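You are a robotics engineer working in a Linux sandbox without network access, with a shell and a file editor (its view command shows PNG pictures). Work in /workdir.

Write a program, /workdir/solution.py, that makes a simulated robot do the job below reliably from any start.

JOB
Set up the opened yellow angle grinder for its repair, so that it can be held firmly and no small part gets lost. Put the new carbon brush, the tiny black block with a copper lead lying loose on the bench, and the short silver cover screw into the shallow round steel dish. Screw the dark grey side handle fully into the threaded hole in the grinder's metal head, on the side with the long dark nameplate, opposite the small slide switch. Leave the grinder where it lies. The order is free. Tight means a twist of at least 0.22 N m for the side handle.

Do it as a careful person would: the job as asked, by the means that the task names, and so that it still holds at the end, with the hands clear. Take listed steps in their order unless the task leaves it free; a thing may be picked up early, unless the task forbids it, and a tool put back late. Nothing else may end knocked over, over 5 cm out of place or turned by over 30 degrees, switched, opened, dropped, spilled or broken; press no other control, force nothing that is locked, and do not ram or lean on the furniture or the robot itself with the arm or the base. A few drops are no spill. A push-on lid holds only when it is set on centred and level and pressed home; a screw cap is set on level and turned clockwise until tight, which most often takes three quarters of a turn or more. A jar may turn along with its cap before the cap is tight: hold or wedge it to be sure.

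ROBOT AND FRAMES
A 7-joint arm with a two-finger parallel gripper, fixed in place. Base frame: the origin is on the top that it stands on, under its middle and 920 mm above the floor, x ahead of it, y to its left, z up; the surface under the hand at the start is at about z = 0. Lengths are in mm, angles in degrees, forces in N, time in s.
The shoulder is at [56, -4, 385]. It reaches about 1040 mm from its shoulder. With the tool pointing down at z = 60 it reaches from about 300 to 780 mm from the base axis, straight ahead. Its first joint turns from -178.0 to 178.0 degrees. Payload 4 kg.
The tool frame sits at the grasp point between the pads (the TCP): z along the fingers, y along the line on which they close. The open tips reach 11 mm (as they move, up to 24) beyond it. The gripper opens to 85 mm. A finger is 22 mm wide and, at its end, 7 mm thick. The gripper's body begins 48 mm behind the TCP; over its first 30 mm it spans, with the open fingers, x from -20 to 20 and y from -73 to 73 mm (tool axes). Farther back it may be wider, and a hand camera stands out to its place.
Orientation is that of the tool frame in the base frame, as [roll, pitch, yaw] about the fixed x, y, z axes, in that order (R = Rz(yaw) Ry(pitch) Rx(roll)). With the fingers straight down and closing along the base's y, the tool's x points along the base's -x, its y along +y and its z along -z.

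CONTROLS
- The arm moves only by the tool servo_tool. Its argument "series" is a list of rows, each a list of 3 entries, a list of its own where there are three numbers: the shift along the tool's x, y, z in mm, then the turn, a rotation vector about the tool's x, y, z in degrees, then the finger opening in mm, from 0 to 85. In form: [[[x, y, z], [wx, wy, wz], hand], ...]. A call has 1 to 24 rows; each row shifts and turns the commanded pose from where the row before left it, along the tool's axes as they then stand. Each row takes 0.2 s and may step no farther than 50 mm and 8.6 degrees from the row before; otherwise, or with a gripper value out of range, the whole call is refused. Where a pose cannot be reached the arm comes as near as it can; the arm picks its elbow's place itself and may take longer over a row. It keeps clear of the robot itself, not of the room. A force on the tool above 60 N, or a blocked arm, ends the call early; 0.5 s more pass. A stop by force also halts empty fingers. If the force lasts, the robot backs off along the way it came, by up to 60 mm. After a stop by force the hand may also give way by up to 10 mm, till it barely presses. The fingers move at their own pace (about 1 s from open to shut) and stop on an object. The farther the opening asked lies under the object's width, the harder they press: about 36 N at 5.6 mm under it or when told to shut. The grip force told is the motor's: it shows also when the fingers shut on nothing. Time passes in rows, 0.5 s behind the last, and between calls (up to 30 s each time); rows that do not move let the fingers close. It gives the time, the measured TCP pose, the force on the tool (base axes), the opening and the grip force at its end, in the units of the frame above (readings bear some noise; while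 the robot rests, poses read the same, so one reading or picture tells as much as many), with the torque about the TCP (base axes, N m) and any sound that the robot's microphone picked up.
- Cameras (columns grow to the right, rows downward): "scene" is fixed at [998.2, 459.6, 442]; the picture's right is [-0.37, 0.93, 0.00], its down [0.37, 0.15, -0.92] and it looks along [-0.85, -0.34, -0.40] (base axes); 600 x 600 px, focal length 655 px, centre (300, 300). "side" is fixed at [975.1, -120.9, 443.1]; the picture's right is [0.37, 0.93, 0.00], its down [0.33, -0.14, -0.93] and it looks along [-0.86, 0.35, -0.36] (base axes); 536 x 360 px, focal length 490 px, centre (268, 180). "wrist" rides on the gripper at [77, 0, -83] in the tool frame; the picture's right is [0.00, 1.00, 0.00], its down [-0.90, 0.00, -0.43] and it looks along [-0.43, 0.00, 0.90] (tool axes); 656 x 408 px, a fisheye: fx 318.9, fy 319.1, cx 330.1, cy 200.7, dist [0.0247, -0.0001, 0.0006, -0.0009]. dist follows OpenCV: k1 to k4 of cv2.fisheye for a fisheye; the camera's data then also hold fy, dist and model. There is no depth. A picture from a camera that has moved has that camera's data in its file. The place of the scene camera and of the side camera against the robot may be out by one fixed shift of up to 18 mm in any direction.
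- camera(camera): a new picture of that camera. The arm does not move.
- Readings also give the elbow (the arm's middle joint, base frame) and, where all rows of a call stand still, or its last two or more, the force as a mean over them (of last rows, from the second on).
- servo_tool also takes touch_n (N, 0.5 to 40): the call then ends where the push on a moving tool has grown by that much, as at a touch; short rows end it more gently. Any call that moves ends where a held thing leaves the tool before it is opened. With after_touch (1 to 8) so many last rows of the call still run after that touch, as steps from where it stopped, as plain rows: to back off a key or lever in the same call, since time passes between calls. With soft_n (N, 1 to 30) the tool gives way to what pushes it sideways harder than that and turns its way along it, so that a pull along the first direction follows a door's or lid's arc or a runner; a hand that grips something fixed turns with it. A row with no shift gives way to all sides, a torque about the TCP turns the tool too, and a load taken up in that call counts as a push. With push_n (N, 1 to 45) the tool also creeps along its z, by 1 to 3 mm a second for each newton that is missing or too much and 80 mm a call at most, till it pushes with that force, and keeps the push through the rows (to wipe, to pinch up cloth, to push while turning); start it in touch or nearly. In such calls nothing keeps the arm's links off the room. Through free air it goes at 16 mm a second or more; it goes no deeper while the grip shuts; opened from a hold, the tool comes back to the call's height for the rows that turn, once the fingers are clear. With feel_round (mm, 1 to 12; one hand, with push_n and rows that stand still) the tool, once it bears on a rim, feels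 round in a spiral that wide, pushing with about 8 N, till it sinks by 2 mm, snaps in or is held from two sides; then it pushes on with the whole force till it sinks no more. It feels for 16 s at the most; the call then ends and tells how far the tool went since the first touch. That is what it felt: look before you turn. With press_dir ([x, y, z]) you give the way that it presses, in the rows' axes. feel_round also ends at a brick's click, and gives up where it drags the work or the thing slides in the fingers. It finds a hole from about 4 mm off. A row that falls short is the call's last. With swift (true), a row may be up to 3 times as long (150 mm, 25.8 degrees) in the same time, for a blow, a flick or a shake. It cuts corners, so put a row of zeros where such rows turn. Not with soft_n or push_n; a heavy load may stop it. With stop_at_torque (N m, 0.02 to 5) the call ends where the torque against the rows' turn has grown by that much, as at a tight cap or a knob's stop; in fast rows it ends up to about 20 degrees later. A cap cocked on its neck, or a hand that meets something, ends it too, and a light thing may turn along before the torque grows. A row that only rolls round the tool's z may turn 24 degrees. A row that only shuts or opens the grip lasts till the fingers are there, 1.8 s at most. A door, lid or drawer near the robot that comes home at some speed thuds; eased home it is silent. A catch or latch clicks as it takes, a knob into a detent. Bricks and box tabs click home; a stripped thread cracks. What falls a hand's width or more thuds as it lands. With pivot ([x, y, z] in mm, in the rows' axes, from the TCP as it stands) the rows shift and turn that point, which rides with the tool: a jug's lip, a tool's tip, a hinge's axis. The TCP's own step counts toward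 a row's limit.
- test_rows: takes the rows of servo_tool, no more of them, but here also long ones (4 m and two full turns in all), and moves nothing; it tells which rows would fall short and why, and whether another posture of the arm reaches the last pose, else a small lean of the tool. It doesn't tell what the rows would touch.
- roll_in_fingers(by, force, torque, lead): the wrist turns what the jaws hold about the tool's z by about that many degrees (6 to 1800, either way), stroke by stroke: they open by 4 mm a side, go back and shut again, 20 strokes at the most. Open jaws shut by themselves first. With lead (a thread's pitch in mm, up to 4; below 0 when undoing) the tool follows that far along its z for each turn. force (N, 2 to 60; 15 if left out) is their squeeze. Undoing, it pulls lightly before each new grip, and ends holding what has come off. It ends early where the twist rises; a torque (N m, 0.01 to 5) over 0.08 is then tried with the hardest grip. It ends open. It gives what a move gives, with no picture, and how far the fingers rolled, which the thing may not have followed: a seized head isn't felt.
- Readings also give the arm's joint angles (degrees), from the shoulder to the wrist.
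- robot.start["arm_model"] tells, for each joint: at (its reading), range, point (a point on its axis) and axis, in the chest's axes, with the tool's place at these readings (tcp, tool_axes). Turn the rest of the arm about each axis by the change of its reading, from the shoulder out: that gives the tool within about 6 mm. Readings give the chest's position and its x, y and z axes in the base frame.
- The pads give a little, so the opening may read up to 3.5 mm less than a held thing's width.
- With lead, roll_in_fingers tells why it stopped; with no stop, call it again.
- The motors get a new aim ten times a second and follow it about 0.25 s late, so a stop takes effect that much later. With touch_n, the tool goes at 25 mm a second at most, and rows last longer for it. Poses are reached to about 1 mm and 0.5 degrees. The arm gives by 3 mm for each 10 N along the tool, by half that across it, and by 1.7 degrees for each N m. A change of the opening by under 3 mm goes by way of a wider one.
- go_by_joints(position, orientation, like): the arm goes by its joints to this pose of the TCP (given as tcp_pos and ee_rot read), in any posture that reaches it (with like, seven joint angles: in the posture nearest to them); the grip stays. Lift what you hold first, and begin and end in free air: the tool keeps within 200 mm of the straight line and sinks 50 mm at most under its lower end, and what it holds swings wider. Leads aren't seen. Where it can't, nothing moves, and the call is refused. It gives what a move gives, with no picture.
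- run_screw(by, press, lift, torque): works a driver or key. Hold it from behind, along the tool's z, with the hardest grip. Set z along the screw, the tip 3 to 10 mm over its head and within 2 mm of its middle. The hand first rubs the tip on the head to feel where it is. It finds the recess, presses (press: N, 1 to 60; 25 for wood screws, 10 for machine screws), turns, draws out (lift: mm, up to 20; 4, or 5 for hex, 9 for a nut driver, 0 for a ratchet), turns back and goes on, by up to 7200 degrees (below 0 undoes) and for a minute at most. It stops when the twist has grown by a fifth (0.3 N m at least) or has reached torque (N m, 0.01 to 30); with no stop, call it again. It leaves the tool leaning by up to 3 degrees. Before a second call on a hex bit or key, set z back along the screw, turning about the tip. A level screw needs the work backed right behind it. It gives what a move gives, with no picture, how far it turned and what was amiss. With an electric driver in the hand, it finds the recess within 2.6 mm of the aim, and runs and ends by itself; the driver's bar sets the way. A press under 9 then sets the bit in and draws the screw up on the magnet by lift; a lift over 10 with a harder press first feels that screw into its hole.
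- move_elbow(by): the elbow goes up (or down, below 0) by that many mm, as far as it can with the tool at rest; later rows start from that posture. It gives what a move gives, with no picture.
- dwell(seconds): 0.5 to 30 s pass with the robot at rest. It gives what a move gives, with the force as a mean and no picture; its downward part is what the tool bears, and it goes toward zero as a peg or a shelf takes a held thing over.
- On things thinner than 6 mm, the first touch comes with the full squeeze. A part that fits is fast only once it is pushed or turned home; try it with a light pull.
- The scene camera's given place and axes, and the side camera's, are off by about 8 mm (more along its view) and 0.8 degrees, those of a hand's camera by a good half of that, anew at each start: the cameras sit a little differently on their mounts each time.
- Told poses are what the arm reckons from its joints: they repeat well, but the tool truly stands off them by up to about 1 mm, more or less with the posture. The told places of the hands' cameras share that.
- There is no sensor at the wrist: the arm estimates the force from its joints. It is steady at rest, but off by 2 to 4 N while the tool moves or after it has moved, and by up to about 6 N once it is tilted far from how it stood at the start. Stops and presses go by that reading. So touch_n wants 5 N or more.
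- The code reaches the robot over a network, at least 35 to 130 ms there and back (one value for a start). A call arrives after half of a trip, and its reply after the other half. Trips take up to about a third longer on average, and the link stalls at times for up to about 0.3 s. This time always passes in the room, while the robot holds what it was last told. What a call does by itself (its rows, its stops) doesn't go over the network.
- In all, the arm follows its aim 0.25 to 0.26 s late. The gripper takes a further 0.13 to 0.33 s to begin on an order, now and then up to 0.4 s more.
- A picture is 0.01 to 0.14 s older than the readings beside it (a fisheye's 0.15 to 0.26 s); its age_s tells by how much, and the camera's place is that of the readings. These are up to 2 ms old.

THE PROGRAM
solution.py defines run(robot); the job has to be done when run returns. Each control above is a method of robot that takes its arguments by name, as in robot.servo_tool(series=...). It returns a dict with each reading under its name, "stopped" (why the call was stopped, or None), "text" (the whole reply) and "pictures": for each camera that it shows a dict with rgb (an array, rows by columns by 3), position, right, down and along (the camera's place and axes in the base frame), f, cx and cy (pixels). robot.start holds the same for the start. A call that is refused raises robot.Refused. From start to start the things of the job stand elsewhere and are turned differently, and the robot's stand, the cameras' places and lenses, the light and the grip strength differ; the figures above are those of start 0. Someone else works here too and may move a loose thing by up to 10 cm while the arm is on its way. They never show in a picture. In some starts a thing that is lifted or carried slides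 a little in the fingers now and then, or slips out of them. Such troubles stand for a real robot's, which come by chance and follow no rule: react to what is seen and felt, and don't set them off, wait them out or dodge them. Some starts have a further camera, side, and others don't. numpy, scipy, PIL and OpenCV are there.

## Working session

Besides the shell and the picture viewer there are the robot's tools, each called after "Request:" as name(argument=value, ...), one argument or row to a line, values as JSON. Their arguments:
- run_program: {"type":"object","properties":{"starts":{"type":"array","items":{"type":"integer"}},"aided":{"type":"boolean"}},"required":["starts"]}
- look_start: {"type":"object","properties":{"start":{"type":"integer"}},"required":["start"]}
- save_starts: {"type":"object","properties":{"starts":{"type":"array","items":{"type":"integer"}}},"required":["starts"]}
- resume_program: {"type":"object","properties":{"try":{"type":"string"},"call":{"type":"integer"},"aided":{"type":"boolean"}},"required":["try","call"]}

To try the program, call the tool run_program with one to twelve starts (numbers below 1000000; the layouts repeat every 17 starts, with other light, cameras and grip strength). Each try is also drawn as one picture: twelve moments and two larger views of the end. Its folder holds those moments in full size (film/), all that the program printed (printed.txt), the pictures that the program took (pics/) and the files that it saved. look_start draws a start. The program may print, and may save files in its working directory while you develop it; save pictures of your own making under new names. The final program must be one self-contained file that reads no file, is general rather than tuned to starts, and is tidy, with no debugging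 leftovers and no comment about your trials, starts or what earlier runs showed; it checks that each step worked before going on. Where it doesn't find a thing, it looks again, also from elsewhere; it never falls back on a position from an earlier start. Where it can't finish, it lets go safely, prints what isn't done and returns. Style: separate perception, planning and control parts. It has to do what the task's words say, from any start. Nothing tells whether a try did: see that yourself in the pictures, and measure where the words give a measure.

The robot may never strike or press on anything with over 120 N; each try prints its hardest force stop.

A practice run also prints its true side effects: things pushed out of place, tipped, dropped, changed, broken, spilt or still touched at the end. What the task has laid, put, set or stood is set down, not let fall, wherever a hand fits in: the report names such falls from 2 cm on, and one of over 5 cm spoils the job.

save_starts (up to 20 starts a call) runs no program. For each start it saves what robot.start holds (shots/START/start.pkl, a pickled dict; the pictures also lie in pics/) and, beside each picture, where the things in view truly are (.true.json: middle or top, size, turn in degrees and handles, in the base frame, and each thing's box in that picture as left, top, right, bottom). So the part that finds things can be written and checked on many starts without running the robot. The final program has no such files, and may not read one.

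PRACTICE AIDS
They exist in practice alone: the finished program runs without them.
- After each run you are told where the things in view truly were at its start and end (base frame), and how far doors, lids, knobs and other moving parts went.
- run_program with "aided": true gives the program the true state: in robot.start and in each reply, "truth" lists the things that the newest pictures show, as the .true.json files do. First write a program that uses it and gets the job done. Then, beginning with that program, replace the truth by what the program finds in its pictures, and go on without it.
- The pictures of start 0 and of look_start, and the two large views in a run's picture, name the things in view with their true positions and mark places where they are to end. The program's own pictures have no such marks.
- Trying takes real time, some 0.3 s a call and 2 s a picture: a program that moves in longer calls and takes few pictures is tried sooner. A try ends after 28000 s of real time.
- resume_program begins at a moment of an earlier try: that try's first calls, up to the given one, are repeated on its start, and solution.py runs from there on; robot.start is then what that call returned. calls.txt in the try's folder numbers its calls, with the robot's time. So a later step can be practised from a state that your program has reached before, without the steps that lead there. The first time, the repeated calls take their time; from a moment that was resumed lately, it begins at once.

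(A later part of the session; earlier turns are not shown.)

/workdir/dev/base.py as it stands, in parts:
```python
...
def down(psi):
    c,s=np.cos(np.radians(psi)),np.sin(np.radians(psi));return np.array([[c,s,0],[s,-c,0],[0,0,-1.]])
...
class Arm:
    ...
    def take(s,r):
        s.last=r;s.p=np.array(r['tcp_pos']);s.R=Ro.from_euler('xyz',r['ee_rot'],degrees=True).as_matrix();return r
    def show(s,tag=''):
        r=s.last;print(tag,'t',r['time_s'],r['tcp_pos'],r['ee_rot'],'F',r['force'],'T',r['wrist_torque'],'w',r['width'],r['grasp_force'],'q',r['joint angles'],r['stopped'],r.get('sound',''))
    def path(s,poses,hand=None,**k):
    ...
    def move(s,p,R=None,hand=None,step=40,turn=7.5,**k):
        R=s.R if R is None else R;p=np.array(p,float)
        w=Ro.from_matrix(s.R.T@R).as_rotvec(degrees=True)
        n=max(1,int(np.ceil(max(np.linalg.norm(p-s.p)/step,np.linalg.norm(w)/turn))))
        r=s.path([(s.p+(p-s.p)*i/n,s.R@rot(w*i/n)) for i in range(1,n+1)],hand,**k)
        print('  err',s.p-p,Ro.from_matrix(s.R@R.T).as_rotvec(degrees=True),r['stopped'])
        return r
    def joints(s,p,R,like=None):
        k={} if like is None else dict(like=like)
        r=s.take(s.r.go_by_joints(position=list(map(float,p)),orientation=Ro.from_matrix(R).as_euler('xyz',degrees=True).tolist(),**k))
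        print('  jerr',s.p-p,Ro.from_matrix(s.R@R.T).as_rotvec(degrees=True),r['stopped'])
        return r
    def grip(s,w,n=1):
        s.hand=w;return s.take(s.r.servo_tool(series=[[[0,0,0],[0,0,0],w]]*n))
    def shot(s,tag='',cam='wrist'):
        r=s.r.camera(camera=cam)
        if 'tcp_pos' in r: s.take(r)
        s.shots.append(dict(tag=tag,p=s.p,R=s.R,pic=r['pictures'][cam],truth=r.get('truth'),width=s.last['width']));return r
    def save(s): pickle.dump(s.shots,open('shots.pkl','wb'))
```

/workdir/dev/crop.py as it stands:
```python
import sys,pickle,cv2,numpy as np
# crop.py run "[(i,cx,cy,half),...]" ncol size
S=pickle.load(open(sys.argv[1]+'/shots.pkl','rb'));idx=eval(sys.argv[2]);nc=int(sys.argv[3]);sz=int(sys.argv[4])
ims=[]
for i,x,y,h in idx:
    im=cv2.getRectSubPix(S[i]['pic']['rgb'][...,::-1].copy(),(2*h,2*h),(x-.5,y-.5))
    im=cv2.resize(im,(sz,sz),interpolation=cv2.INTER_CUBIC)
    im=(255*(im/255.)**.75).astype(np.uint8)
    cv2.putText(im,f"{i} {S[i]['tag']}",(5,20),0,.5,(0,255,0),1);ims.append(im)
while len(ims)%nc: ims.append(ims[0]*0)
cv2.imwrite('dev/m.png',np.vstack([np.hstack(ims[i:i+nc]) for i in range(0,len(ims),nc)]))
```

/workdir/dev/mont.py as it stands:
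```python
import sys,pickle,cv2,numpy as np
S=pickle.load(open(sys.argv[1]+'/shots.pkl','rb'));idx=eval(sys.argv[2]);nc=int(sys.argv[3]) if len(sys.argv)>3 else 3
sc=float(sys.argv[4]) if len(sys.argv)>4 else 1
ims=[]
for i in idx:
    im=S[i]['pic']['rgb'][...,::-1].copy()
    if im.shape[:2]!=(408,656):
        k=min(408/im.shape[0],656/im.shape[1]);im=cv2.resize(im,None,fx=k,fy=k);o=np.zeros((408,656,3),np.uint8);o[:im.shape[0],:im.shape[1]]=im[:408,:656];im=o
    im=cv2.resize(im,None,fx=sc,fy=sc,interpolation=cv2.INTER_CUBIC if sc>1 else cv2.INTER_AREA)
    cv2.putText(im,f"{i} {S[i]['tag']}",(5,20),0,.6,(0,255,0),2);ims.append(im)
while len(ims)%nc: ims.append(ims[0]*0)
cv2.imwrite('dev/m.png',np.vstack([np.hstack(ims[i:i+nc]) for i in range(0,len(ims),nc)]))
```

View /workdir/dev/m.png

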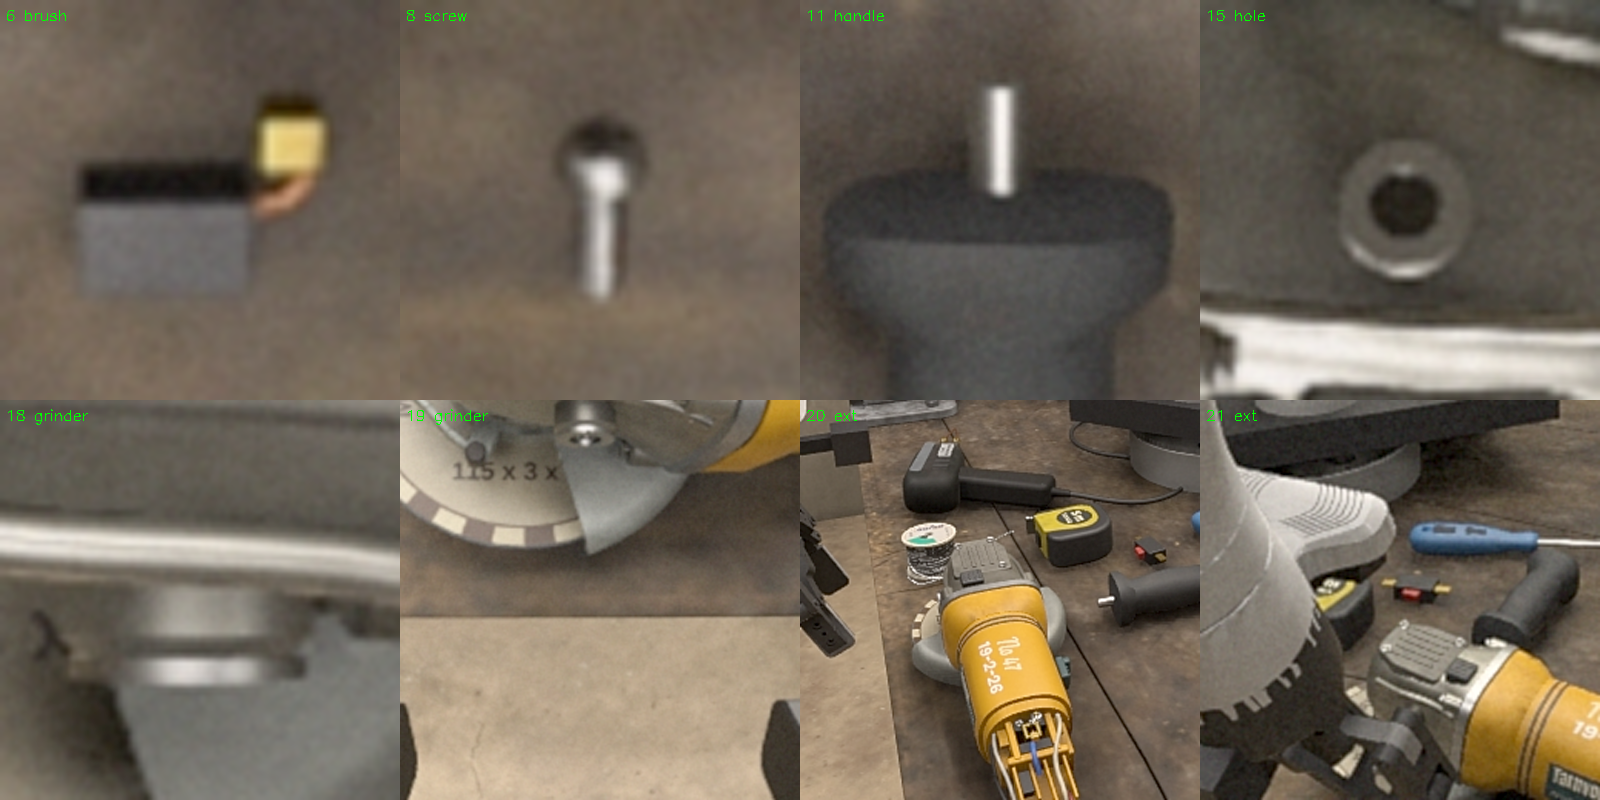

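```bash
cd /workdir; cat > dev/cam.py <<'E'
import numpy as np,cv2
class View:
    def __init__(s,pic):
        s.rgb=pic['rgb'];s.o=np.array(pic['position'],float);s.R=np.array([pic['right'],pic['down'],pic['along']],float).T
        s.f=np.array([pic['f'],pic.get('fy',pic['f'])]);s.c=np.array([pic['cx'],pic['cy']]);s.k=pic.get('dist')
    def project(s,P):
        q=(np.asarray(P,float)-s.o)@s.R
        if s.k is None: return q[...,:2]/q[...,2:]*s.f+s.c
        r=np.hypot(q[...,0],q[...,1])+1e-9;t=np.arctan2(r,q[...,2]);t2=t*t;k=s.k
        return q[...,:2]*(t*(1+t2*(k[0]+t2*(k[1]+t2*(k[2]+t2*k[3]))))/r)[...,None]*s.f+s.c
    def plane(s,c,u,v,hu,hv,res):
        a=np.arange(-hu,hu+1e-6,res);b=np.arange(-hv,hv+1e-6,res)
        P=np.array(c)+a[None,:,None]*np.array(u)+b[:,None,None]*np.array(v)
        m=s.project(P).astype(np.float32);return cv2.remap(s.rgb,m[...,0],m[...,1],cv2.INTER_CUBIC)
E
cat > dev/t.py <<'E'
import sys;sys.path.insert(0,'dev')
from cam import *;import pickle
S=pickle.load(open('runs/002_start0/shots.pkl','rb'))
np.set_printoptions(precision=4,suppress=True)
for i in (0,5,11,15):
    s=S[i];v=View(s['pic']);print(s['R'].T@(v.o-s['p']),(s['R'].T@v.R).T.ravel(),s['pic']['age_s'])
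print({k:v for k,v in S[3]['pic'].items() if k!='rgb'})
from scipy.spatial.transform import Rotation as Ro
for n in range(20):
    d=pickle.load(open(f'shots/{n}/start.pkl','rb'));v=View(d['pictures']['wrist']);R=Ro.from_euler('xyz',d['ee_rot'],degrees=True).as_matrix()
    print(n,(R.T@(v.o-d['tcp_pos'])).round(1),(R.T@v.R)[:,2].round(3),v.f,v.c,v.k,v.rgb.shape)
v=View(S[11]['pic'])
im=v.plane([340,98,21],[.7071,-.7071,0],[-.7071,-.7071,0],70,30,.1)
im=(255*(im/255.)**.6).astype(np.uint8)
for x in range(0,1401,100): cv2.line(im,(x,0),(x,600),(0,160,0),1)
for y in range(0,601,100): cv2.line(im,(0,y),(1400,y),(0,160,0),1)
cv2.imwrite('dev/m.png',im[...,::-1])
E
python3 dev/t.py
cat > dev/e2.py <<'E'
def tr(r,n): return [t for t in r['truth'] if t['name']==n]
def run(robot):
    a=Arm(robot)
    try:
        a.joints([400,150,330],down(25),[24,20,0,90,0,70,0]);a.show()
        u=np.array([.7071,-.7071,0]);c=np.array([340.3,97.7,21])-u*8
        a.move(c+[0,0,80],down(-45));a.show()
        for i in range(3): a.grip(85);a.show('still')
        for i in range(4): a.move(c+[0,0,80],down(-45));a.show('corr')
        for i in range(6): a.take(robot.servo_tool(series=[[[.3,0,0],[0,0,0],85]]));a.show('x.3')
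        a.take(robot.dwell(seconds=1));a.show('dwell')
        a.move(c+[0,0,30],down(-45),60);a.show()
        a.move(c+[0,0,4],down(-45),step=10);a.show();a.shot('pre')
        a.grip(0);a.show('grip');a.shot('grip');a.shot('grip','scene')
        a.move(c+[0,0,170],down(-45),step=25);a.show();a.shot('up')
        H=np.array([475.3,-21.3,58])
        a.move(H+u*100+[0,0,130],down(45));a.move(H+u*100+[0,0,130],down(135));a.show()
        a.move(H+u*90+[0,0,4],down(135));a.show();a.grip(0)
        r=a.shot('front');print(tr(r,'side handle'),tr(r,'side handle thread'))
        a.shot('front','scene');a.shot('front','side')
    finally: a.save()
E
cat dev/base.py dev/e2.py > solution.py
```

```text
[ 77.491   -0.1176 -84.0999] [ 0.0001  1.     -0.0002 -0.9027 -0.0001 -0.4304 -0.4303  0.0003  0.9027] 0.246
[ 77.5649   0.774  -83.8765] [-0.0016  1.     -0.0022 -0.9028 -0.0024 -0.4301 -0.4302  0.0013  0.9027] 0.242
[ 77.2091  -0.4005 -84.3381] [-0.0005  1.      0.001  -0.9028 -0.0001 -0.43   -0.43   -0.0011  0.9029] 0.254
[ 76.4361  -0.2229 -84.1055] [ 0.0004  1.     -0.0012 -0.9028 -0.0002 -0.4299 -0.43    0.0012  0.9028] 0.243
{'position': array([298.8, 388.6, 333.9]), 'right': array([ 0.7692, -0.639 ,  0.0027]), 'down': array([-0.5779, -0.6938,  0.4297]), 'along': array([-0.2727, -0.332 , -0.903 ]), 'f': 318.9, 'cx': 330.1, 'cy': 200.7, 'fy': 319.1, 'dist': array([ 0.0247, -0.0001,  0.0006, -0.0009]), 'model': 'fisheye', 'age_s': 0.234}
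0 [ 76.2   0.1 -84. ] [-0.431  0.001  0.902] [318.9 319.1] [330.1 200.7] [ 0.0247 -0.0001  0.0006 -0.0009] (408, 656, 3)
1 [ 76.7   0.3 -83.5] [-0.43   0.002  0.903] [318.9 319.1] [330.1 200.7] [ 0.0247 -0.0001  0.0006 -0.0009] (408, 656, 3)
2 [ 77.   -0.4 -83.6] [-0.431 -0.     0.902] [318.9 319.1] [330.1 200.7] [ 0.0247 -0.0001  0.0006 -0.0009] (408, 656, 3)
3 [ 77.2  -0.1 -83.6] [-0.431  0.001  0.902] [318.9 319.1] [330.1 200.7] [ 0.0247 -0.0001  0.0006 -0.0009] (408, 656, 3)
4 [ 76.7  -0.1 -83.6] [-0.431 -0.001  0.902] [318.9 319.1] [330.1 200.7] [ 0.0247 -0.0001  0.0006 -0.0009] (408, 656, 3)
5 [ 77.1   0.6 -83.8] [-0.429  0.002  0.903] [318.9 319.1] [330.1 200.7] [ 0.0247 -0.0001  0.0006 -0.0009] (408, 656, 3)
6 [ 77.   -0.4 -83.5] [-0.429 -0.001  0.903] [318.9 319.1] [330.1 200.7] [ 0.0247 -0.0001  0.0006 -0.0009] (408, 656, 3)
7 [ 76.5   0.1 -83.7] [-0.43   0.003  0.903] [318.9 319.1] [330.1 200.7] [ 0.0247 -0.0001  0.0006 -0.0009] (408, 656, 3)
8 [ 76.9  -0.4 -83.9] [-0.43   0.001  0.903] [318.9 319.1] [330.1 200.7] [ 0.0247 -0.0001  0.0006 -0.0009] (408, 656, 3)
9 [ 76.6   0.3 -83.8] [-0.43  -0.     0.903] [318.9 319.1] [330.1 200.7] [ 0.0247 -0.0001  0.0006 -0.0009] (408, 656, 3)
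10 [ 77.1   0.1 -83.7] [-0.429 -0.003  0.903] [318.9 319.1] [330.1 200.7] [ 0.0247 -0.0001  0.0006 -0.0009] (408, 656, 3)
11 [ 76.8   0.3 -83.7] [-0.431  0.002  0.902] [318.9 319.1] [330.1 200.7] [ 0.0247 -0.0001  0.0006 -0.0009] (408, 656, 3)
12 [ 76.5   0.4 -83.6] [-0.43   0.001  0.903] [318.9 319.1] [330.1 200.7] [ 0.0247 -0.0001  0.0006 -0.0009] (408, 656, 3)
13 [ 76.7   0.2 -83.8] [-0.43   0.     0.903] [318.9 319.1] [330.1 200.7] [ 0.0247 -0.0001  0.0006 -0.0009] (408, 656, 3)
14 [ 77.    0.3 -83.5] [-0.433 -0.     0.902] [318.9 319.1] [330.1 200.7] [ 0.0247 -0.0001  0.0006 -0.0009] (408, 656, 3)
15 [ 76.4   0.1 -83.5] [-0.431 -0.003  0.903] [318.9 319.1] [330.1 200.7] [ 0.0247 -0.0001  0.0006 -0.0009] (408, 656, 3)
16 [ 77.1   0.  -83.6] [-0.43  -0.     0.903] [318.9 319.1] [330.1 200.7] [ 0.0247 -0.0001  0.0006 -0.0009] (408, 656, 3)
17 [ 77.3  -0.  -83.9] [-0.43  -0.     0.903] [318.9 319.1] [330.1 200.7] [ 0.0247 -0.0001  0.0006 -0.0009] (408, 656, 3)
18 [ 76.6  -0.1 -83.8] [-0.43  -0.002  0.903] [318.9 319.1] [330.1 200.7] [ 0.0247 -0.0001  0.0006 -0.0009] (408, 656, 3)
19 [ 77.3  -0.1 -83.6] [-0.43   0.002  0.903] [318.9 319.1] [330.1 200.7] [ 0.0247 -0.0001  0.0006 -0.0009] (408, 656, 3)
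```

View /workdir/dev/m.png

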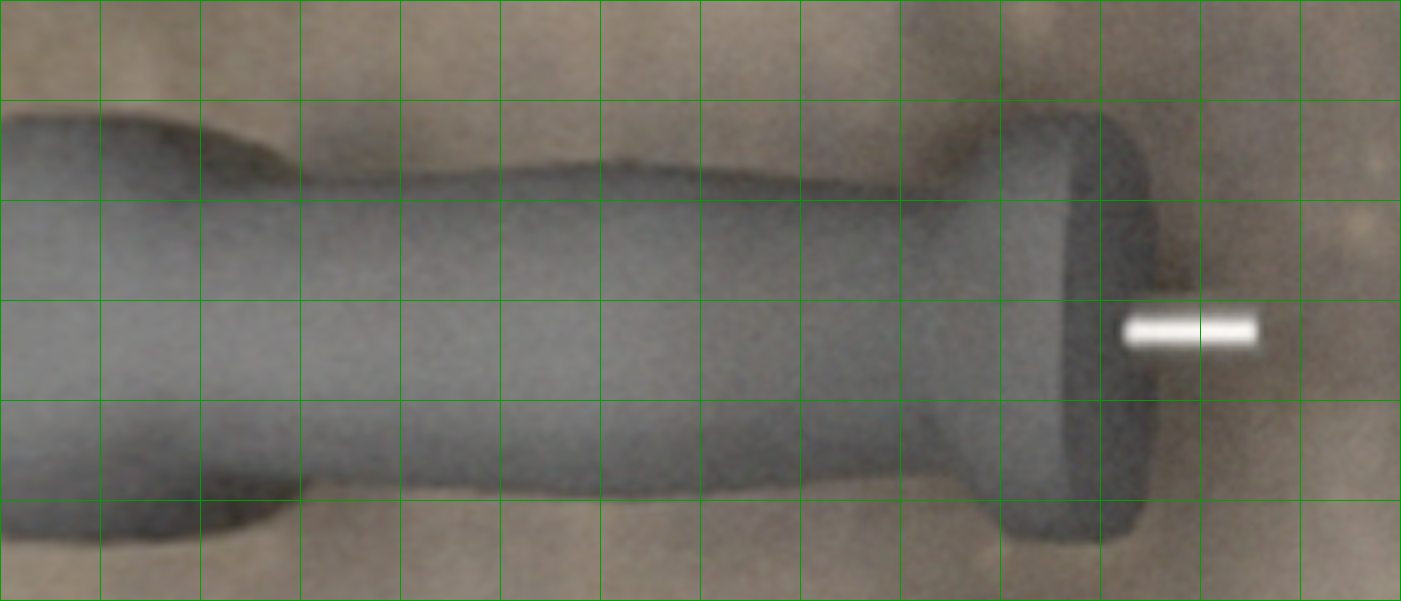

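Request:
run_program(
  starts=[0],
  aided=true,
)

```text
start 0: the program ran to its end; ended at 38 s after 31 calls; force stops 0; side effects: side handle is still touched; picture: runs/003_start0/film.png
truly, at the start (base frame, mm): new carbon brush middle [544.0, 309.0, 3.0], turned 45.0 degrees; steel parts dish middle [159.0, 340.0, 21.0], turned -157.0 degrees; cover screw middle [513.0, 237.0, 3.0], turned 45.0 degrees; side handle thread middle [475.0, -21.0, 58.0], turned 45.0 degrees; spindle lock button middle [476.0, 9.0, 82.0], slid to -0.0 (shut 0.0, open 4.0); angle grinder middle [521.0, 70.0, 39.0], turned 135.0 degrees; grinder switch middle [505.0, 102.0, 43.0], slid to -0.0 (shut 0.0, open 12.0); guard clamp lever middle [439.0, -44.0, 35.0], turned to -0.0 degrees (shut 0.0, open 70.0); disc guard middle [454.0, 15.0, 20.0], turned to -0.0 degrees (shut -40.0, open 40.0); upper brush spring middle [571.0, 123.0, 53.0], turned to 0.0 degrees (shut 0.0, open 80.0); worn grinding disc middle [440.0, -13.0, 18.0], turned 45.0 degrees; worn carbon brush middle [577.0, 126.0, 45.0], turned 45.0 degrees; side handle middle [340.0, 98.0, 21.0], turned 45.0 degrees; tape lock slider middle [294.0, -60.0, 18.0], slid to 0.0 (shut 0.0, open 6.0); solder spool middle [353.0, -129.0, 18.0], turned 45.0 degrees; tape measure middle [271.0, -33.0, 17.0], turned 48.0 degrees
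truly, at the end (base frame, mm): new carbon brush middle [544.0, 309.0, 3.0], turned 45.0 degrees; steel parts dish middle [159.0, 340.0, 21.0], turned -157.0 degrees; cover screw middle [513.0, 237.0, 3.0], turned 45.0 degrees; side handle thread middle [475.0, -21.0, 58.0], turned 45.0 degrees; side handle middle [534.0, -79.0, 58.0], turned -136.0 degrees; guard clamp lever middle [439.0, -44.0, 35.0], turned to -0.0 degrees (shut 0.0, open 70.0); spindle lock button middle [476.0, 9.0, 82.0], slid to -0.0 (shut 0.0, open 4.0); worn grinding disc middle [440.0, -13.0, 18.0], turned 45.0 degrees; disc guard middle [454.0, 15.0, 20.0], turned to -0.0 degrees (shut -40.0, open 40.0); angle grinder middle [521.0, 70.0, 39.0], turned 135.0 degrees; grinder switch middle [505.0, 102.0, 43.0], slid to -0.0 (shut 0.0, open 12.0); solder spool middle [353.0, -129.0, 18.0], turned 45.0 degrees; upper brush spring middle [571.0, 123.0, 53.0], turned to 0.0 degrees (shut 0.0, open 80.0); worn carbon brush middle [577.0, 126.0, 45.0], turned 45.0 degrees; tape lock slider middle [294.0, -60.0, 18.0], slid to 0.0 (shut 0.0, open 6.0); tape hook middle [282.0, -67.0, 17.0], slid to -0.0 (shut 0.0, open 48.0)
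truly, parts that move: spindle lock button slides from 0 (shut) to 4 (open) mm: -0 at the start, -0 to -0 on the way, -0 at the end; grinder switch slides from 0 (shut) to 12 (open) mm: -0 at the start, -0 to -0 on the way, -0 at the end; guard clamp lever turns from 0 (shut) to 70 (open) degrees: -0 at the start, -0 to -0 on the way, -0 at the end; disc guard turns from -40 (shut) to 40 (open) degrees: -0 at the start, -0 to -0 on the way, -0 at the end; upper brush spring turns from 0 (shut) to 80 (open) degrees: 0 at the start, 0 to 0 on the way, 0 at the end; tape lock slider slides from 0 (shut) to 6 (open) mm: 0 at the start, 0 to 0 on the way, 0 at the end; brush box flap turns from 0 (shut) to 130 (open) degrees: -0 at the start, -0 to -0 on the way, -0 at the end; spare switch rocker turns from -10 (shut) to 10 (open) degrees: -10 at the start, -10 to -10 on the way, -10 at the end
6.1] None 
x.3 t 17.4 [334.8, 102.8, 100.9] [-179.9, 0.2, -45.3] F [-0.8, -0.1, 0.8] T [0.06, -0.17, -0.12] w 85.2 0.1 q [21.3, 36.7, 1.7, 135.7, -9.2, 7.8, -56.1] None 
x.3 t 18.2 [334.8, 102.8, 100.9] [-179.9, 0.2, -45.3] F [-1.0, -0.1, 0.8] T [0.04, -0.17, -0.16] w 85.2 0.1 q [21.3, 36.7, 1.7, 135.7, -9.2, 7.8, -56.1] None 
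x.3 t 19.0 [335.2, 102.0, 101.0] [-179.9, 0.3, -45.3] F [-0.7, -0.1, 0.8] T [0.06, -0.2, -0.17] w 85.2 0.0 q [21.0, 36.7, 1.6, 135.7, -9.1, 7.8, -56.0] None 
x.3 t 19.8 [335.2, 102.0, 101.0] [-179.9, 0.2, -45.3] F [-0.9, -0.2, 0.8] T [0.11, -0.21, -0.17] w 85.2 0.0 q [21.0, 36.7, 1.6, 135.7, -9.1, 7.8, -56.0] None 
x.3 t 20.5 [336.0, 102.5, 101.0] [-179.9, 0.2, -45.3] F [-1.2, 0.0, 0.4] T [0.02, -0.3, -0.09] w 85.2 0.1 q [21.1, 36.7, 1.7, 135.5, -9.1, 8.0, -56.0] None 
dwell t 22.1 [335.9, 102.5, 101.0] [-179.9, 0.2, -45.3] F [-1.1, -0.2, 0.4] T [0.17, -0.28, -0.07] w 85.2 0.1 q [21.1, 36.7, 1.7, 135.5, -9.1, 7.9, -56.0] None 
  err [ 0.16 -0.96  0.1 ] [ 0.07 -0.21  0.1 ] None
 t 23.6 [334.8, 102.4, 51.1] [-179.8, -0.1, -44.9] F [-1.2, -0.2, 0.4] T [0.09, -0.28, -0.04] w 60.4 0.0 q [19.8, 46.5, -0.6, 135.9, -9.7, -2.7, -55.5] None 
  err [-0.24  0.24  0.2 ] [-0.14  0.28  0.1 ] None
 t 25.1 [334.4, 103.6, 25.2] [179.7, 0.1, -44.9] F [-1.0, -1.1, 1.6] T [0.17, -0.18, -0.06] w 60.4 0.0 q [19.4, 51.5, -1.3, 134.8, -9.8, -6.2, -55.4] None 
grip t 26.8 [334.8, 103.7, 25.5] [179.8, 0.1, -44.9] F [-1.5, -0.6, 1.8] T [0.05, -0.26, -0.13] w 31.6 35.7 q [19.4, 51.5, -1.3, 134.8, -9.8, -6.1, -55.4] None 
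  err [-0.84 -0.26 -0.4 ] [ 0. -0. -0.] None
 t 28.9 [333.8, 103.1, 190.6] [-180.0, 0.0, -45.0] F [-0.6, -0.7, -0.3] T [0.08, -0.14, -0.06] w 31.6 35.5 q [27.7, 20.5, 9.2, 132.2, -6.9, 27.7, -58.0] None 
  err [0.39 0.21 1.1 ] [ 0.07 -0.07 -0.3 ] None
  err [-0.11  0.51 -0.9 ] [-0.21  0.21  0.3 ] None
 t 35.1 [545.9, -91.5, 187.1] [-179.7, 0.0, 135.3] F [-0.3, -2.4, -0.1] T [0.37, -0.05, -0.05] w 31.6 36.5 q [-34.5, 46.4, -40.3, 92.8, 35.5, 54.4, 116.9] None 
  err [ 0.66 -0.56 -0.3 ] [ 0.   -0.14  0.2 ] None
 t 36.5 [539.6, -85.5, 61.7] [179.9, 0.1, 135.2] F [-0.1, 1.0, -0.3] T [-0.33, -0.1, 0.08] w 31.6 35.5 q [-29.3, 57.2, -31.0, 97.6, 44.5, 38.1, 108.8] None 
[{'name': 'side handle', 'centre': [534.0, -79.0, 58.0], 'size': [42.0, 42.0, 118.0], 'yaw': -136.0, 'tilt': 90, 'foot_top_z': [35.0, 81.0]}] [{'name': 'side handle thread', 'centre': [475.0, -21.0, 58.0], 'size': [14.0, 14.0, 7.0], 'yaw': 45.0, 'tilt': 89, 'foot_top_z': [50.0, 66.0]}]
```

```bash
cd /workdir; head -18 runs/003_start0/printed.txt | cut -c1-150; python3 dev/mont.py runs/003_start0 "[1,4,5,6]" 2
```

```text
  jerr [ 0.  -0.1  0. ] [-0.18  0.14  0.  ] None
 t 8.0 [400.0, 149.9, 330.0] [179.9, 0.2, 25.0] F [0.1, -1.4, -0.7] T [0.31, -0.1, 0.04] w 85.2 0.0 q [13.2, 14.2, -13.0, 105.5, 3.7, 60.9, -2.5] None
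  err [ 0.26  0.54 -0.8 ] [ 0.21  0.21 -0.1 ] None
 t 10.5 [334.9, 103.9, 100.2] [180.0, 0.3, -45.1] F [-0.9, -0.1, 0.9] T [0.12, -0.12, -0.01] w 85.2 0.1 q [21.4, 36.9, 1.6, 135.5, -9.1, 7.8, -56.2] N
still t 11.3 [335.2, 104.3, 100.7] [-179.9, 0.2, -44.9] F [-0.8, 0.0, 0.9] T [-0.07, -0.14, -0.02] w 85.2 0.0 q [21.5, 36.8, 1.6, 135.5, -9.0, 7.9, -5
still t 12.1 [335.1, 104.3, 100.7] [-179.9, 0.2, -44.9] F [-0.6, 0.0, 1.0] T [0.01, -0.08, -0.03] w 85.2 0.1 q [21.5, 36.8, 1.6, 135.5, -9.0, 7.9, -56
still t 12.8 [335.1, 104.3, 100.7] [-179.9, 0.2, -44.9] F [-0.6, 0.0, 0.8] T [0.0, -0.04, -0.09] w 85.2 0.0 q [21.5, 36.8, 1.6, 135.5, -9.0, 7.9, -56.
  err [0.16 0.44 0.1 ] [-0.21 -0.07 -0.3 ] None
corr t 13.6 [334.8, 103.8, 101.1] [179.9, -0.2, -45.3] F [0.2, -1.1, 0.0] T [0.23, -0.01, -0.03] w 85.2 0.1 q [22.5, 36.6, 2.5, 135.6, -9.2, 7.9, -56.
  err [ 0.36 -0.76 -0.2 ] [0.21 0.07 0.2 ] None
corr t 14.4 [335.0, 102.6, 100.8] [-179.9, 0.2, -44.8] F [-0.4, -1.1, 0.7] T [0.15, -0.06, -0.11] w 85.2 0.1 q [21.3, 36.7, 1.7, 135.7, -8.9, 7.8, -55
  err [-0.44  0.44  0.2 ] [-0.21 -0.07  0.2 ] None
corr t 15.2 [334.2, 103.8, 101.2] [179.9, -0.2, -44.8] F [-0.5, -0.6, 0.9] T [0.15, -0.1, -0.04] w 85.2 0.1 q [22.6, 36.7, 2.4, 135.7, -9.1, 7.8, -56.
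  err [ 0.26 -0.56  0.  ] [ 0.21  0.07 -0.3 ] None
corr t 15.9 [334.9, 102.8, 101.0] [-179.9, 0.2, -45.3] F [-0.7, -0.4, 1.1] T [0.09, -0.12, -0.15] w 85.2 0.0 q [21.3, 36.7, 1.7, 135.7, -9.2, 7.8, -56
x.3 t 16.7 [334.8, 102.8, 100.9] [-179.9, 0.2, -45.3] F [-0.8, -0.3, 0.9] T [0.08, -0.16, -0.17] w 85.2 0.1 q [21.3, 36.7, 1.7, 135.7, -9.2, 7.8, -56.
x.3 t 17.4 [334.8, 102.8, 100.9] [-179.9, 0.2, -45.3] F [-0.8, -0.1, 0.8] T [0.06, -0.17, -0.12] w 85.2 0.1 q [21.3, 36.7, 1.7, 135.7, -9.2, 7.8, -56.
x.3 t 18.2 [334.8, 102.8, 100.9] [-179.9, 0.2, -45.3] F [-1.0, -0.1, 0.8] T [0.04, -0.17, -0.16] w 85.2 0.1 q [21.3, 36.7, 1.7, 135.7, -9.2, 7.8, -56.
```

View /workdir/dev/m.png

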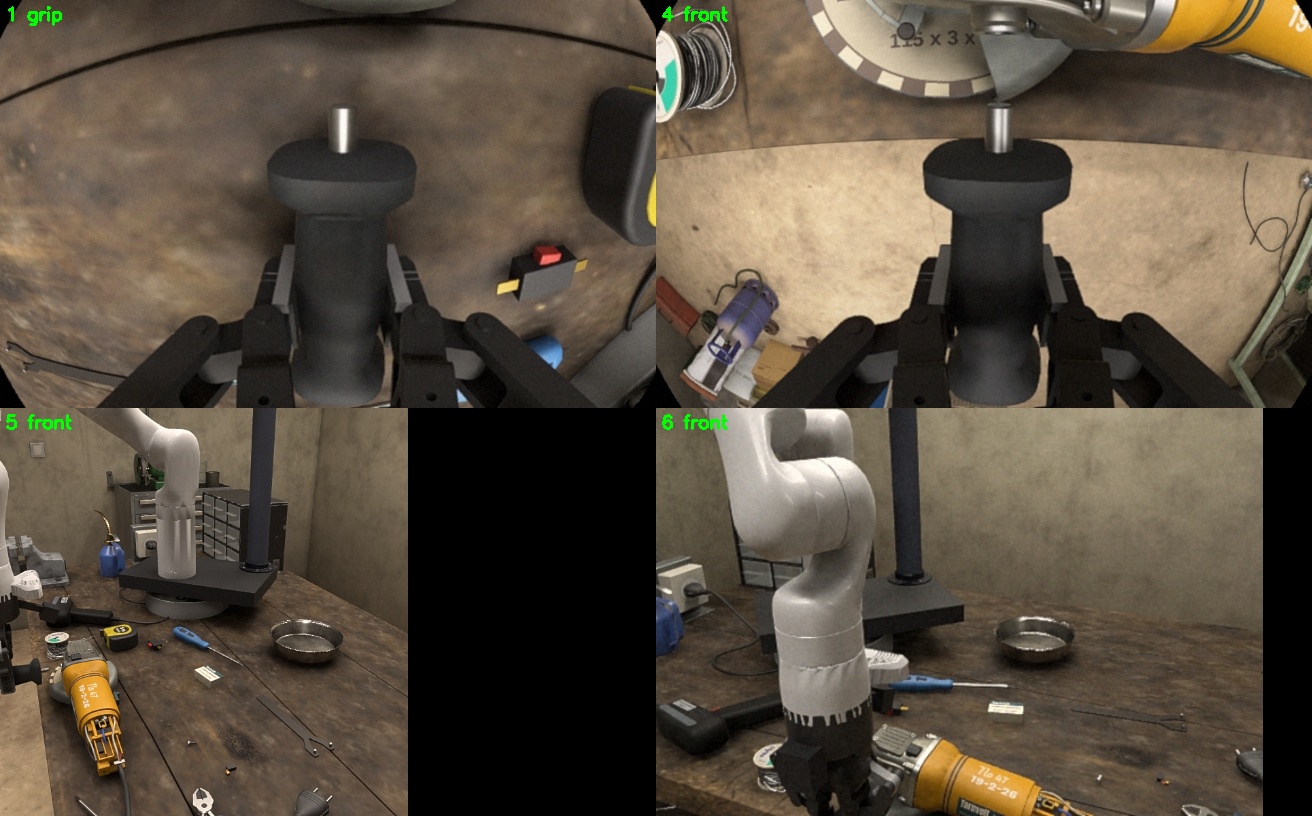

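```bash
cd /workdir; cat > dev/base.py <<'E'
import pickle
import numpy as np
from scipy.spatial.transform import Rotation as Ro
np.set_printoptions(precision=2,suppress=True,linewidth=200)
def down(psi):
    c,s=np.cos(np.radians(psi)),np.sin(np.radians(psi));return np.array([[c,s,0],[s,-c,0],[0,0,-1.]])
def rot(v): return Ro.from_rotvec(np.array(v,float),degrees=True).as_matrix()
def tr(r,*ns): return [(t['centre'],t['yaw'],t['tilt']) for n in ns for t in r.get('truth',[]) if t['name']==n]
class Arm:
    def __init__(s,robot):
        s.r=robot;s.take(robot.start);s.sync();s.hand=85;s.shots=[]
    def sync(s): s.p,s.R=s.mp,s.mR
    def take(s,r):
        s.last=r;s.mp=np.array(r['tcp_pos']);s.mR=Ro.from_euler('xyz',r['ee_rot'],degrees=True).as_matrix()
        ex=[l for l in r['text'].split('\n') if l.split(':')[0] not in ('time_s','tcp_pos','ee_rot','force','wrist_torque','width','grasp_force','joint angles','elbow',"joints allow a turn about the tool's z of",'chest position','chest axes')]
        if ex: print('   >>',ex)
        return r
    def show(s,tag='',B=np.eye(3)):
        r=s.last;print(tag,'t',r['time_s'],'e',(s.mp-s.p)@B,Ro.from_matrix(s.mR@s.R.T).as_rotvec(degrees=True)@B,'F',np.array(r['force'])@B,'T',np.array(r['wrist_torque'])@B,'w',r['width'],r['grasp_force'],'q',np.round(r['joint angles']).astype(int),r['stopped'] or '')
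    def path(s,poses,hand=None,**k):
        if hand is not None: s.hand=hand
        for i in range(0,len(poses),24):
            rows=[]
            for q,Q in poses[i:i+24]:
                rows.append([(s.R.T@(q-s.p)).tolist(),Ro.from_matrix(s.R.T@Q).as_rotvec(degrees=True).tolist(),s.hand]);s.p,s.R=q,Q
            r=s.take(s.r.servo_tool(series=rows,**k))
            if r['stopped']: s.sync();break
        return r
    def move(s,p,R=None,hand=None,step=40,turn=7.5,**k):
        R=s.R if R is None else R;p=np.array(p,float)
        w=Ro.from_matrix(s.R.T@R).as_rotvec(degrees=True)
        n=max(1,int(np.ceil(max(np.linalg.norm(p-s.p)/step,np.linalg.norm(w)/turn))))
        return s.path([(s.p+(p-s.p)*i/n,s.R@rot(w*i/n)) for i in range(1,n+1)],hand,**k)
    def swing(s,c,d,ang,adv=0,turn=6,**k):
        n=int(np.ceil(abs(ang)/turn));P=[]
        for i in range(1,n+1):
            Q=rot(d*ang*i/n);P.append((c+Q@(s.p-c)+d*adv*i/n,Q@s.R))
        return s.path(P,**k)
    def joints(s,p,R,like=None):
        k={} if like is None else dict(like=like)
        r=s.take(s.r.go_by_joints(position=list(map(float,p)),orientation=Ro.from_matrix(R).as_euler('xyz',degrees=True).tolist(),**k))
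        s.p,s.R=np.array(p,float),R
        return r
    def grip(s,w,n=1):
        s.hand=w;return s.take(s.r.servo_tool(series=[[[0,0,0],[0,0,0],w]]*n))
    def shot(s,tag='',cam='wrist'):
        r=s.r.camera(camera=cam)
        if 'tcp_pos' in r: s.take(r)
        s.shots.append(dict(tag=tag,p=s.mp,R=s.mR,cp=s.p,cR=s.R,pic=r['pictures'][cam],truth=r.get('truth'),width=s.last['width']));return r
    def save(s): pickle.dump(s.shots,open('shots.pkl','wb'))
E
cat > dev/e3.py <<'E'
def run(robot):
    a=Arm(robot)
    u=np.array([.7071,-.7071,0]);d=-u;B=np.array([d,np.cross([0,0,1],d),[0,0,1]]).T
    L=rot([0,12,0])
    def rep(t):
        a.grip(a.hand,3);a.show(t,B);r=a.shot(t);print('      ',tr(r,'side handle','side handle thread'))
    try:
        a.joints([400,150,330],down(25),[24,20,0,90,0,70,0]);a.show()
        c=np.array([340.3,97.7,21])-u*6
        a.move(c+[0,0,80],down(-45)@L,60);a.show()
        a.move(c+[0,0,3],step=15);a.show()
        a.grip(0);rep('grip')
        h=a.R.T@np.array([0,0,-3.])
        a.move(c+[0,0,170],step=25);a.show()
        H=np.array([475.4,-21.3,58])
        a.move(H+u*100+[0,0,130],down(45)@L);a.show();a.move(H+u*100+[0,0,130],down(135)@L);a.show()
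        a.move(H+u*80+[0,0,3]);rep('front')
        a.swing(H,d,-45);rep('tilted')
        a.move(a.p+d*8,step=3);rep('72')
        for i in range(7):
            a.move(a.p+d*1);rep(str(71-i))
    finally: a.save()
E
cat dev/base.py dev/e3.py > solution.py
```

```text
(no output)
```

Request:
run_program(
  starts=[0],
  aided=true,
)

```text
start 0: the program ran to its end; ended at 46 s after 39 calls; force stops 0; side effects: side handle is still touched; picture: runs/004_start0/film.png
truly, at the start (base frame, mm): new carbon brush middle [544.0, 309.0, 3.0], turned 45.0 degrees; steel parts dish middle [159.0, 340.0, 21.0], turned -157.0 degrees; cover screw middle [513.0, 237.0, 3.0], turned 45.0 degrees; side handle thread middle [475.0, -21.0, 58.0], turned 45.0 degrees; spindle lock button middle [476.0, 9.0, 82.0], slid to -0.0 (shut 0.0, open 4.0); angle grinder middle [521.0, 70.0, 39.0], turned 135.0 degrees; grinder switch middle [505.0, 102.0, 43.0], slid to -0.0 (shut 0.0, open 12.0); guard clamp lever middle [439.0, -44.0, 35.0], turned to -0.0 degrees (shut 0.0, open 70.0); disc guard middle [454.0, 15.0, 20.0], turned to -0.0 degrees (shut -40.0, open 40.0); upper brush spring middle [571.0, 123.0, 53.0], turned to 0.0 degrees (shut 0.0, open 80.0); worn grinding disc middle [440.0, -13.0, 18.0], turned 45.0 degrees; worn carbon brush middle [577.0, 126.0, 45.0], turned 45.0 degrees; side handle middle [340.0, 98.0, 21.0], turned 45.0 degrees; tape lock slider middle [294.0, -60.0, 18.0], slid to 0.0 (shut 0.0, open 6.0); solder spool middle [353.0, -129.0, 18.0], turned 45.0 degrees; tape measure middle [271.0, -33.0, 17.0], turned 48.0 degrees
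truly, at the end (base frame, mm): new carbon brush middle [544.0, 309.0, 3.0], turned 45.0 degrees; steel parts dish middle [159.0, 340.0, 21.0], turned -157.0 degrees; cover screw middle [513.0, 237.0, 3.0], turned 45.0 degrees; side handle thread middle [474.0, -20.0, 60.0], turned 45.0 degrees; side handle middle [519.0, -64.0, 57.0], turned -135.0 degrees; guard clamp lever middle [437.0, -43.0, 36.0], turned to -0.0 degrees (shut 0.0, open 70.0); spindle lock button middle [474.0, 11.0, 83.0], slid to -0.0 (shut 0.0, open 4.0); worn grinding disc middle [440.0, -12.0, 18.0], turned 45.0 degrees; disc guard middle [453.0, 16.0, 20.0], turned to -0.0 degrees (shut -40.0, open 40.0); angle grinder middle [520.0, 70.0, 39.0], turned 135.0 degrees; grinder switch middle [504.0, 103.0, 42.0], slid to -0.0 (shut 0.0, open 12.0); solder spool middle [353.0, -129.0, 18.0], turned 45.0 degrees; upper brush spring middle [571.0, 124.0, 52.0], turned to 0.0 degrees (shut 0.0, open 80.0); worn carbon brush middle [576.0, 127.0, 45.0], turned 45.0 degrees; tape lock slider middle [294.0, -60.0, 18.0], slid to 0.0 (shut 0.0, open 6.0); tape hook middle [282.0, -67.0, 17.0], slid to -0.0 (shut 0.0, open 48.0)
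truly, parts that move: spindle lock button slides from 0 (shut) to 4 (open) mm: -0 at the start, -0 to -0 on the way, -0 at the end; grinder switch slides from 0 (shut) to 12 (open) mm: -0 at the start, -0 to -0 on the way, -0 at the end; guard clamp lever turns from 0 (shut) to 70 (open) degrees: -0 at the start, -0 to -0 on the way, -0 at the end; disc guard turns from -40 (shut) to 40 (open) degrees: -0 at the start, -0 to -0 on the way, -0 at the end; upper brush spring turns from 0 (shut) to 80 (open) degrees: 0 at the start, 0 to 0 on the way, 0 at the end; tape lock slider slides from 0 (shut) to 6 (open) mm: 0 at the start, 0 to 0 on the way, 0 at the end; brush box flap turns from 0 (shut) to 130 (open) degrees: -0 at the start, -0 to -0 on the way, -0 at the end; spare switch rocker turns from -10 (shut) to 10 (open) degrees: -10 at the start, -10 to -10 on the way, -10 at the end
9  0.13 -0.15] w 31.6 34.5 q [-41  70 -52  87  50  60 112] 
       [([528.0, -73.0, 56.0], -132.0, 90), ([475.0, -21.0, 58.0], 45.0, 89)]
   >> ['mean force: [-0.2, -1.03, -1.84]']
tilted t 29.5 e [ 0.17  0.07 -0.22] [ 0.04 -0.04  0.26] F [-0.57  0.99 -1.8 ] T [-0.23 -0.18 -0.18] w 31.6 34.8 q [-75  91 -68 100  51  37 142] 
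       [([528.0, -72.0, 57.0], -134.0, 90), ([475.0, -21.0, 58.0], 45.0, 89)]
   >> ['mean force: [-0.59, -0.44, -1.55]']
72 t 31.9 e [-0.2  -0.78 -0.82] [ 0.04 -0.04  0.26] F [ 0.    0.57 -1.5 ] T [-0.11 -0.02 -0.21] w 31.6 35.5 q [-75  91 -68 102  52  36 141] 
       [([523.0, -66.0, 56.0], -134.0, 90), ([475.0, -21.0, 58.0], 45.0, 89)]
   >> ['mean force: [-1.36, -0.64, -1.89]']
71 t 34.0 e [-0.14 -0.71 -0.92] [ 0.04 -0.04  0.26] F [ 0.42  1.56 -1.9 ] T [-0.28 -0.01 -0.24] w 31.6 35.0 q [-75  91 -68 102  52  36 141] 
       [([522.0, -66.0, 56.0], -134.0, 90), ([475.0, -21.0, 58.0], 45.0, 89)]
   >> ['mean force: [-1.45, -2.13, -1.24]']
70 t 36.0 e [-0.   -0.71 -0.82] [ 0.04 -0.04  0.36] F [-0.57  2.69 -1.2 ] T [-0.49 -0.02 -0.28] w 31.6 34.2 q [-75  91 -67 102  52  35 141] 
       [([521.0, -65.0, 56.0], -134.0, 90), ([475.0, -21.0, 58.0], 45.0, 89)]
   >> ['mean force: [1.19, -4.08, -1.18]']
69 t 38.0 e [-0.37 -0.07 -1.12] [ 0.04 -0.04  0.26] F [-4.03  2.19 -1.2 ] T [-0.49 -0.08 -0.12] w 31.6 34.5 q [-75  91 -67 102  52  35 141] 
       [([521.0, -65.0, 56.0], -135.0, 90), ([475.0, -21.0, 59.0], 45.0, 89)]
   >> ['mean force: [1.03, -5.16, -0.81]']
68 t 40.0 e [-0.8  -0.35 -0.52] [ 0.04 -0.04  0.36] F [-4.31  2.9  -0.8 ] T [-0.37 -0.19 -0.13] w 31.6 34.7 q [-75  91 -67 102  52  35 141] 
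       [([520.0, -64.0, 56.0], -134.0, 90), ([475.0, -21.0, 59.0], 45.0, 89)]
   >> ['mean force: [2.38, -5.32, -0.11]']
67 t 42.1 e [-1.1  -0.07 -0.22] [ 0.04 -0.04  0.26] F [-5.52  1.98 -0.2 ] T [-0.44 -0.2  -0.07] w 31.6 34.6 q [-75  91 -67 103  52  35 141] 
       [([520.0, -64.0, 57.0], -135.0, 90), ([474.0, -20.0, 60.0], 45.0, 88)]
   >> ['mean force: [2.46, -5.21, -0.44]']
66 t 44.1 e [-2.02  0.   -0.32] [ 0.04 -0.04  0.26] F [-5.3   1.91 -0.5 ] T [-0.42 -0.17 -0.1 ] w 31.6 34.8 q [-75  91 -67 103  52  35 141] 
       [([519.0, -64.0, 57.0], -135.0, 90), ([474.0, -20.0, 60.0], 45.0, 88)]
   >> ['mean force: [3.09, -5.82, -0.75]']
65 t 46.4 e [-2.53  0.21 -0.12] [0.02 0.06 0.16] F [-6.22  1.98 -0.8 ] T [-0.44 -0.13 -0.09] w 31.6 35.2 q [-75  91 -67 103  52  35 140] 
       [([519.0, -64.0, 57.0], -135.0, 90), ([474.0, -20.0, 60.0], 45.0, 88)]
```

```bash
cd /workdir; cat runs/004_start0/printed.txt; tail -1 runs/004_start0/calls.txt; python3 dev/crop.py runs/004_start0 "[(i,342,120,70) for i in (1,2,3,5,7,8,9,10)]" 4 350
```

```text
 t 7.9 e [-0.2 -0.2  0.1] [ 0.09  0.04 -0.1 ] F [ 0.1 -1.2 -0.4] T [ 0.26 -0.02  0.  ] w 85.2 0.0 q [ 12  14 -14 106   4  61  -3] 
 t 10.5 e [ 0.34 -0.14 -0.4 ] [ 0.14  0.   -0.08] F [-0.7 -0.5  0.8] T [ 0.18 -0.01  0.04] w 60.4 0.1 q [ 46  39  19 140   7   0 -84] 
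 t 12.3 e [ 0.04  0.36 -0.8 ] [0.07 0.07 0.1 ] F [ 1.8 -0.9  1. ] T [ 0.06  0.25 -0.04] w 60.4 0.0 q [ 44  55  16 139   4 -14 -84] 
   >> ['mean force: [1.01, -0.65, 4.55]']
   >> ['mean force: [0.58, -0.58, 6.69]']
grip t 15.5 e [ 0.22 -0.57  1.1 ] [ 0.  -0.2  0.1] F [ 0.21 -0.07  6.7 ] T [0.01 0.1  0.05] w 31.6 34.5 q [ 44  54  16 139   4 -14 -84] 
       [([341.0, 98.0, 21.0], 45.0, 90), ([475.0, -21.0, 58.0], 45.0, 89)]
 t 17.6 e [-0.46 -0.64 -0.2 ] [0.14 0.14 0.1 ] F [-1.3 -0.1 -1.8] T [ 0.03 -0.15  0.  ] w 31.6 34.2 q [ 51  21  24 136   8  22 -81] 
 t 20.5 e [ 0.19 -0.09 -1.3 ] [0.07 0.07 0.22] F [-1.2 -0.4 -2.3] T [-0.07 -0.28 -0.08] w 31.6 33.9 q [-42  44 -39 100  25  39  40] 
 t 23.5 e [ 0.49 -0.09 -1.1 ] [0.14 0.14 0.4 ] F [-0.3 -0.2 -0.8] T [ 0.   -0.17  0.01] w 31.6 34.7 q [-43  60 -59  80  41  74 117] 
   >> ['mean force: [-1.25, -0.34, 0.46]']
front t 26.1 e [-0.75 -0.57 -0.4 ] [ 0.1  -0.1   0.22] F [0.71 1.13 0.3 ] T [-0.29  0.13 -0.15] w 31.6 34.5 q [-41  70 -52  87  50  60 112] 
       [([528.0, -73.0, 56.0], -132.0, 90), ([475.0, -21.0, 58.0], 45.0, 89)]
   >> ['mean force: [-0.2, -1.03, -1.84]']
tilted t 29.5 e [ 0.17  0.07 -0.22] [ 0.04 -0.04  0.26] F [-0.57  0.99 -1.8 ] T [-0.23 -0.18 -0.18] w 31.6 34.8 q [-75  91 -68 100  51  37 142] 
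       [([528.0, -72.0, 57.0], -134.0, 90), ([475.0, -21.0, 58.0], 45.0, 89)]
   >> ['mean force: [-0.59, -0.44, -1.55]']
72 t 31.9 e [-0.2  -0.78 -0.82] [ 0.04 -0.04  0.26] F [ 0.    0.57 -1.5 ] T [-0.11 -0.02 -0.21] w 31.6 35.5 q [-75  91 -68 102  52  36 141] 
       [([523.0, -66.0, 56.0], -134.0, 90), ([475.0, -21.0, 58.0], 45.0, 89)]
   >> ['mean force: [-1.36, -0.64, -1.89]']
71 t 34.0 e [-0.14 -0.71 -0.92] [ 0.04 -0.04  0.26] F [ 0.42  1.56 -1.9 ] T [-0.28 -0.01 -0.24] w 31.6 35.0 q [-75  91 -68 102  52  36 141] 
       [([522.0, -66.0, 56.0], -134.0, 90), ([475.0, -21.0, 58.0], 45.0, 89)]
   >> ['mean force: [-1.45, -2.13, -1.24]']
70 t 36.0 e [-0.   -0.71 -0.82] [ 0.04 -0.04  0.36] F [-0.57  2.69 -1.2 ] T [-0.49 -0.02 -0.28] w 31.6 34.2 q [-75  91 -67 102  52  35 141] 
       [([521.0, -65.0, 56.0], -134.0, 90), ([475.0, -21.0, 58.0], 45.0, 89)]
   >> ['mean force: [1.19, -4.08, -1.18]']
69 t 38.0 e [-0.37 -0.07 -1.12] [ 0.04 -0.04  0.26] F [-4.03  2.19 -1.2 ] T [-0.49 -0.08 -0.12] w 31.6 34.5 q [-75  91 -67 102  52  35 141] 
       [([521.0, -65.0, 56.0], -135.0, 90), ([475.0, -21.0, 59.0], 45.0, 89)]
   >> ['mean force: [1.03, -5.16, -0.81]']
68 t 40.0 e [-0.8  -0.35 -0.52] [ 0.04 -0.04  0.36] F [-4.31  2.9  -0.8 ] T [-0.37 -0.19 -0.13] w 31.6 34.7 q [-75  91 -67 102  52  35 141] 
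       [([520.0, -64.0, 56.0], -134.0, 90), ([475.0, -21.0, 59.0], 45.0, 89)]
   >> ['mean force: [2.38, -5.32, -0.11]']
67 t 42.1 e [-1.1  -0.07 -0.22] [ 0.04 -0.04  0.26] F [-5.52  1.98 -0.2 ] T [-0.44 -0.2  -0.07] w 31.6 34.6 q [-75  91 -67 103  52  35 141] 
       [([520.0, -64.0, 57.0], -135.0, 90), ([474.0, -20.0, 60.0], 45.0, 88)]
   >> ['mean force: [2.46, -5.21, -0.44]']
66 t 44.1 e [-2.02  0.   -0.32] [ 0.04 -0.04  0.26] F [-5.3   1.91 -0.5 ] T [-0.42 -0.17 -0.1 ] w 31.6 34.8 q [-75  91 -67 103  52  35 141] 
       [([519.0, -64.0, 57.0], -135.0, 90), ([474.0, -20.0, 60.0], 45.0, 88)]
   >> ['mean force: [3.09, -5.82, -0.75]']
65 t 46.4 e [-2.53  0.21 -0.12] [0.02 0.06 0.16] F [-6.22  1.98 -0.8 ] T [-0.44 -0.13 -0.09] w 31.6 35.2 q [-75  91 -67 103  52  35 140] 
       [([519.0, -64.0, 57.0], -135.0, 90), ([474.0, -20.0, 60.0], 45.0, 88)]
39 46.4 s camera
```

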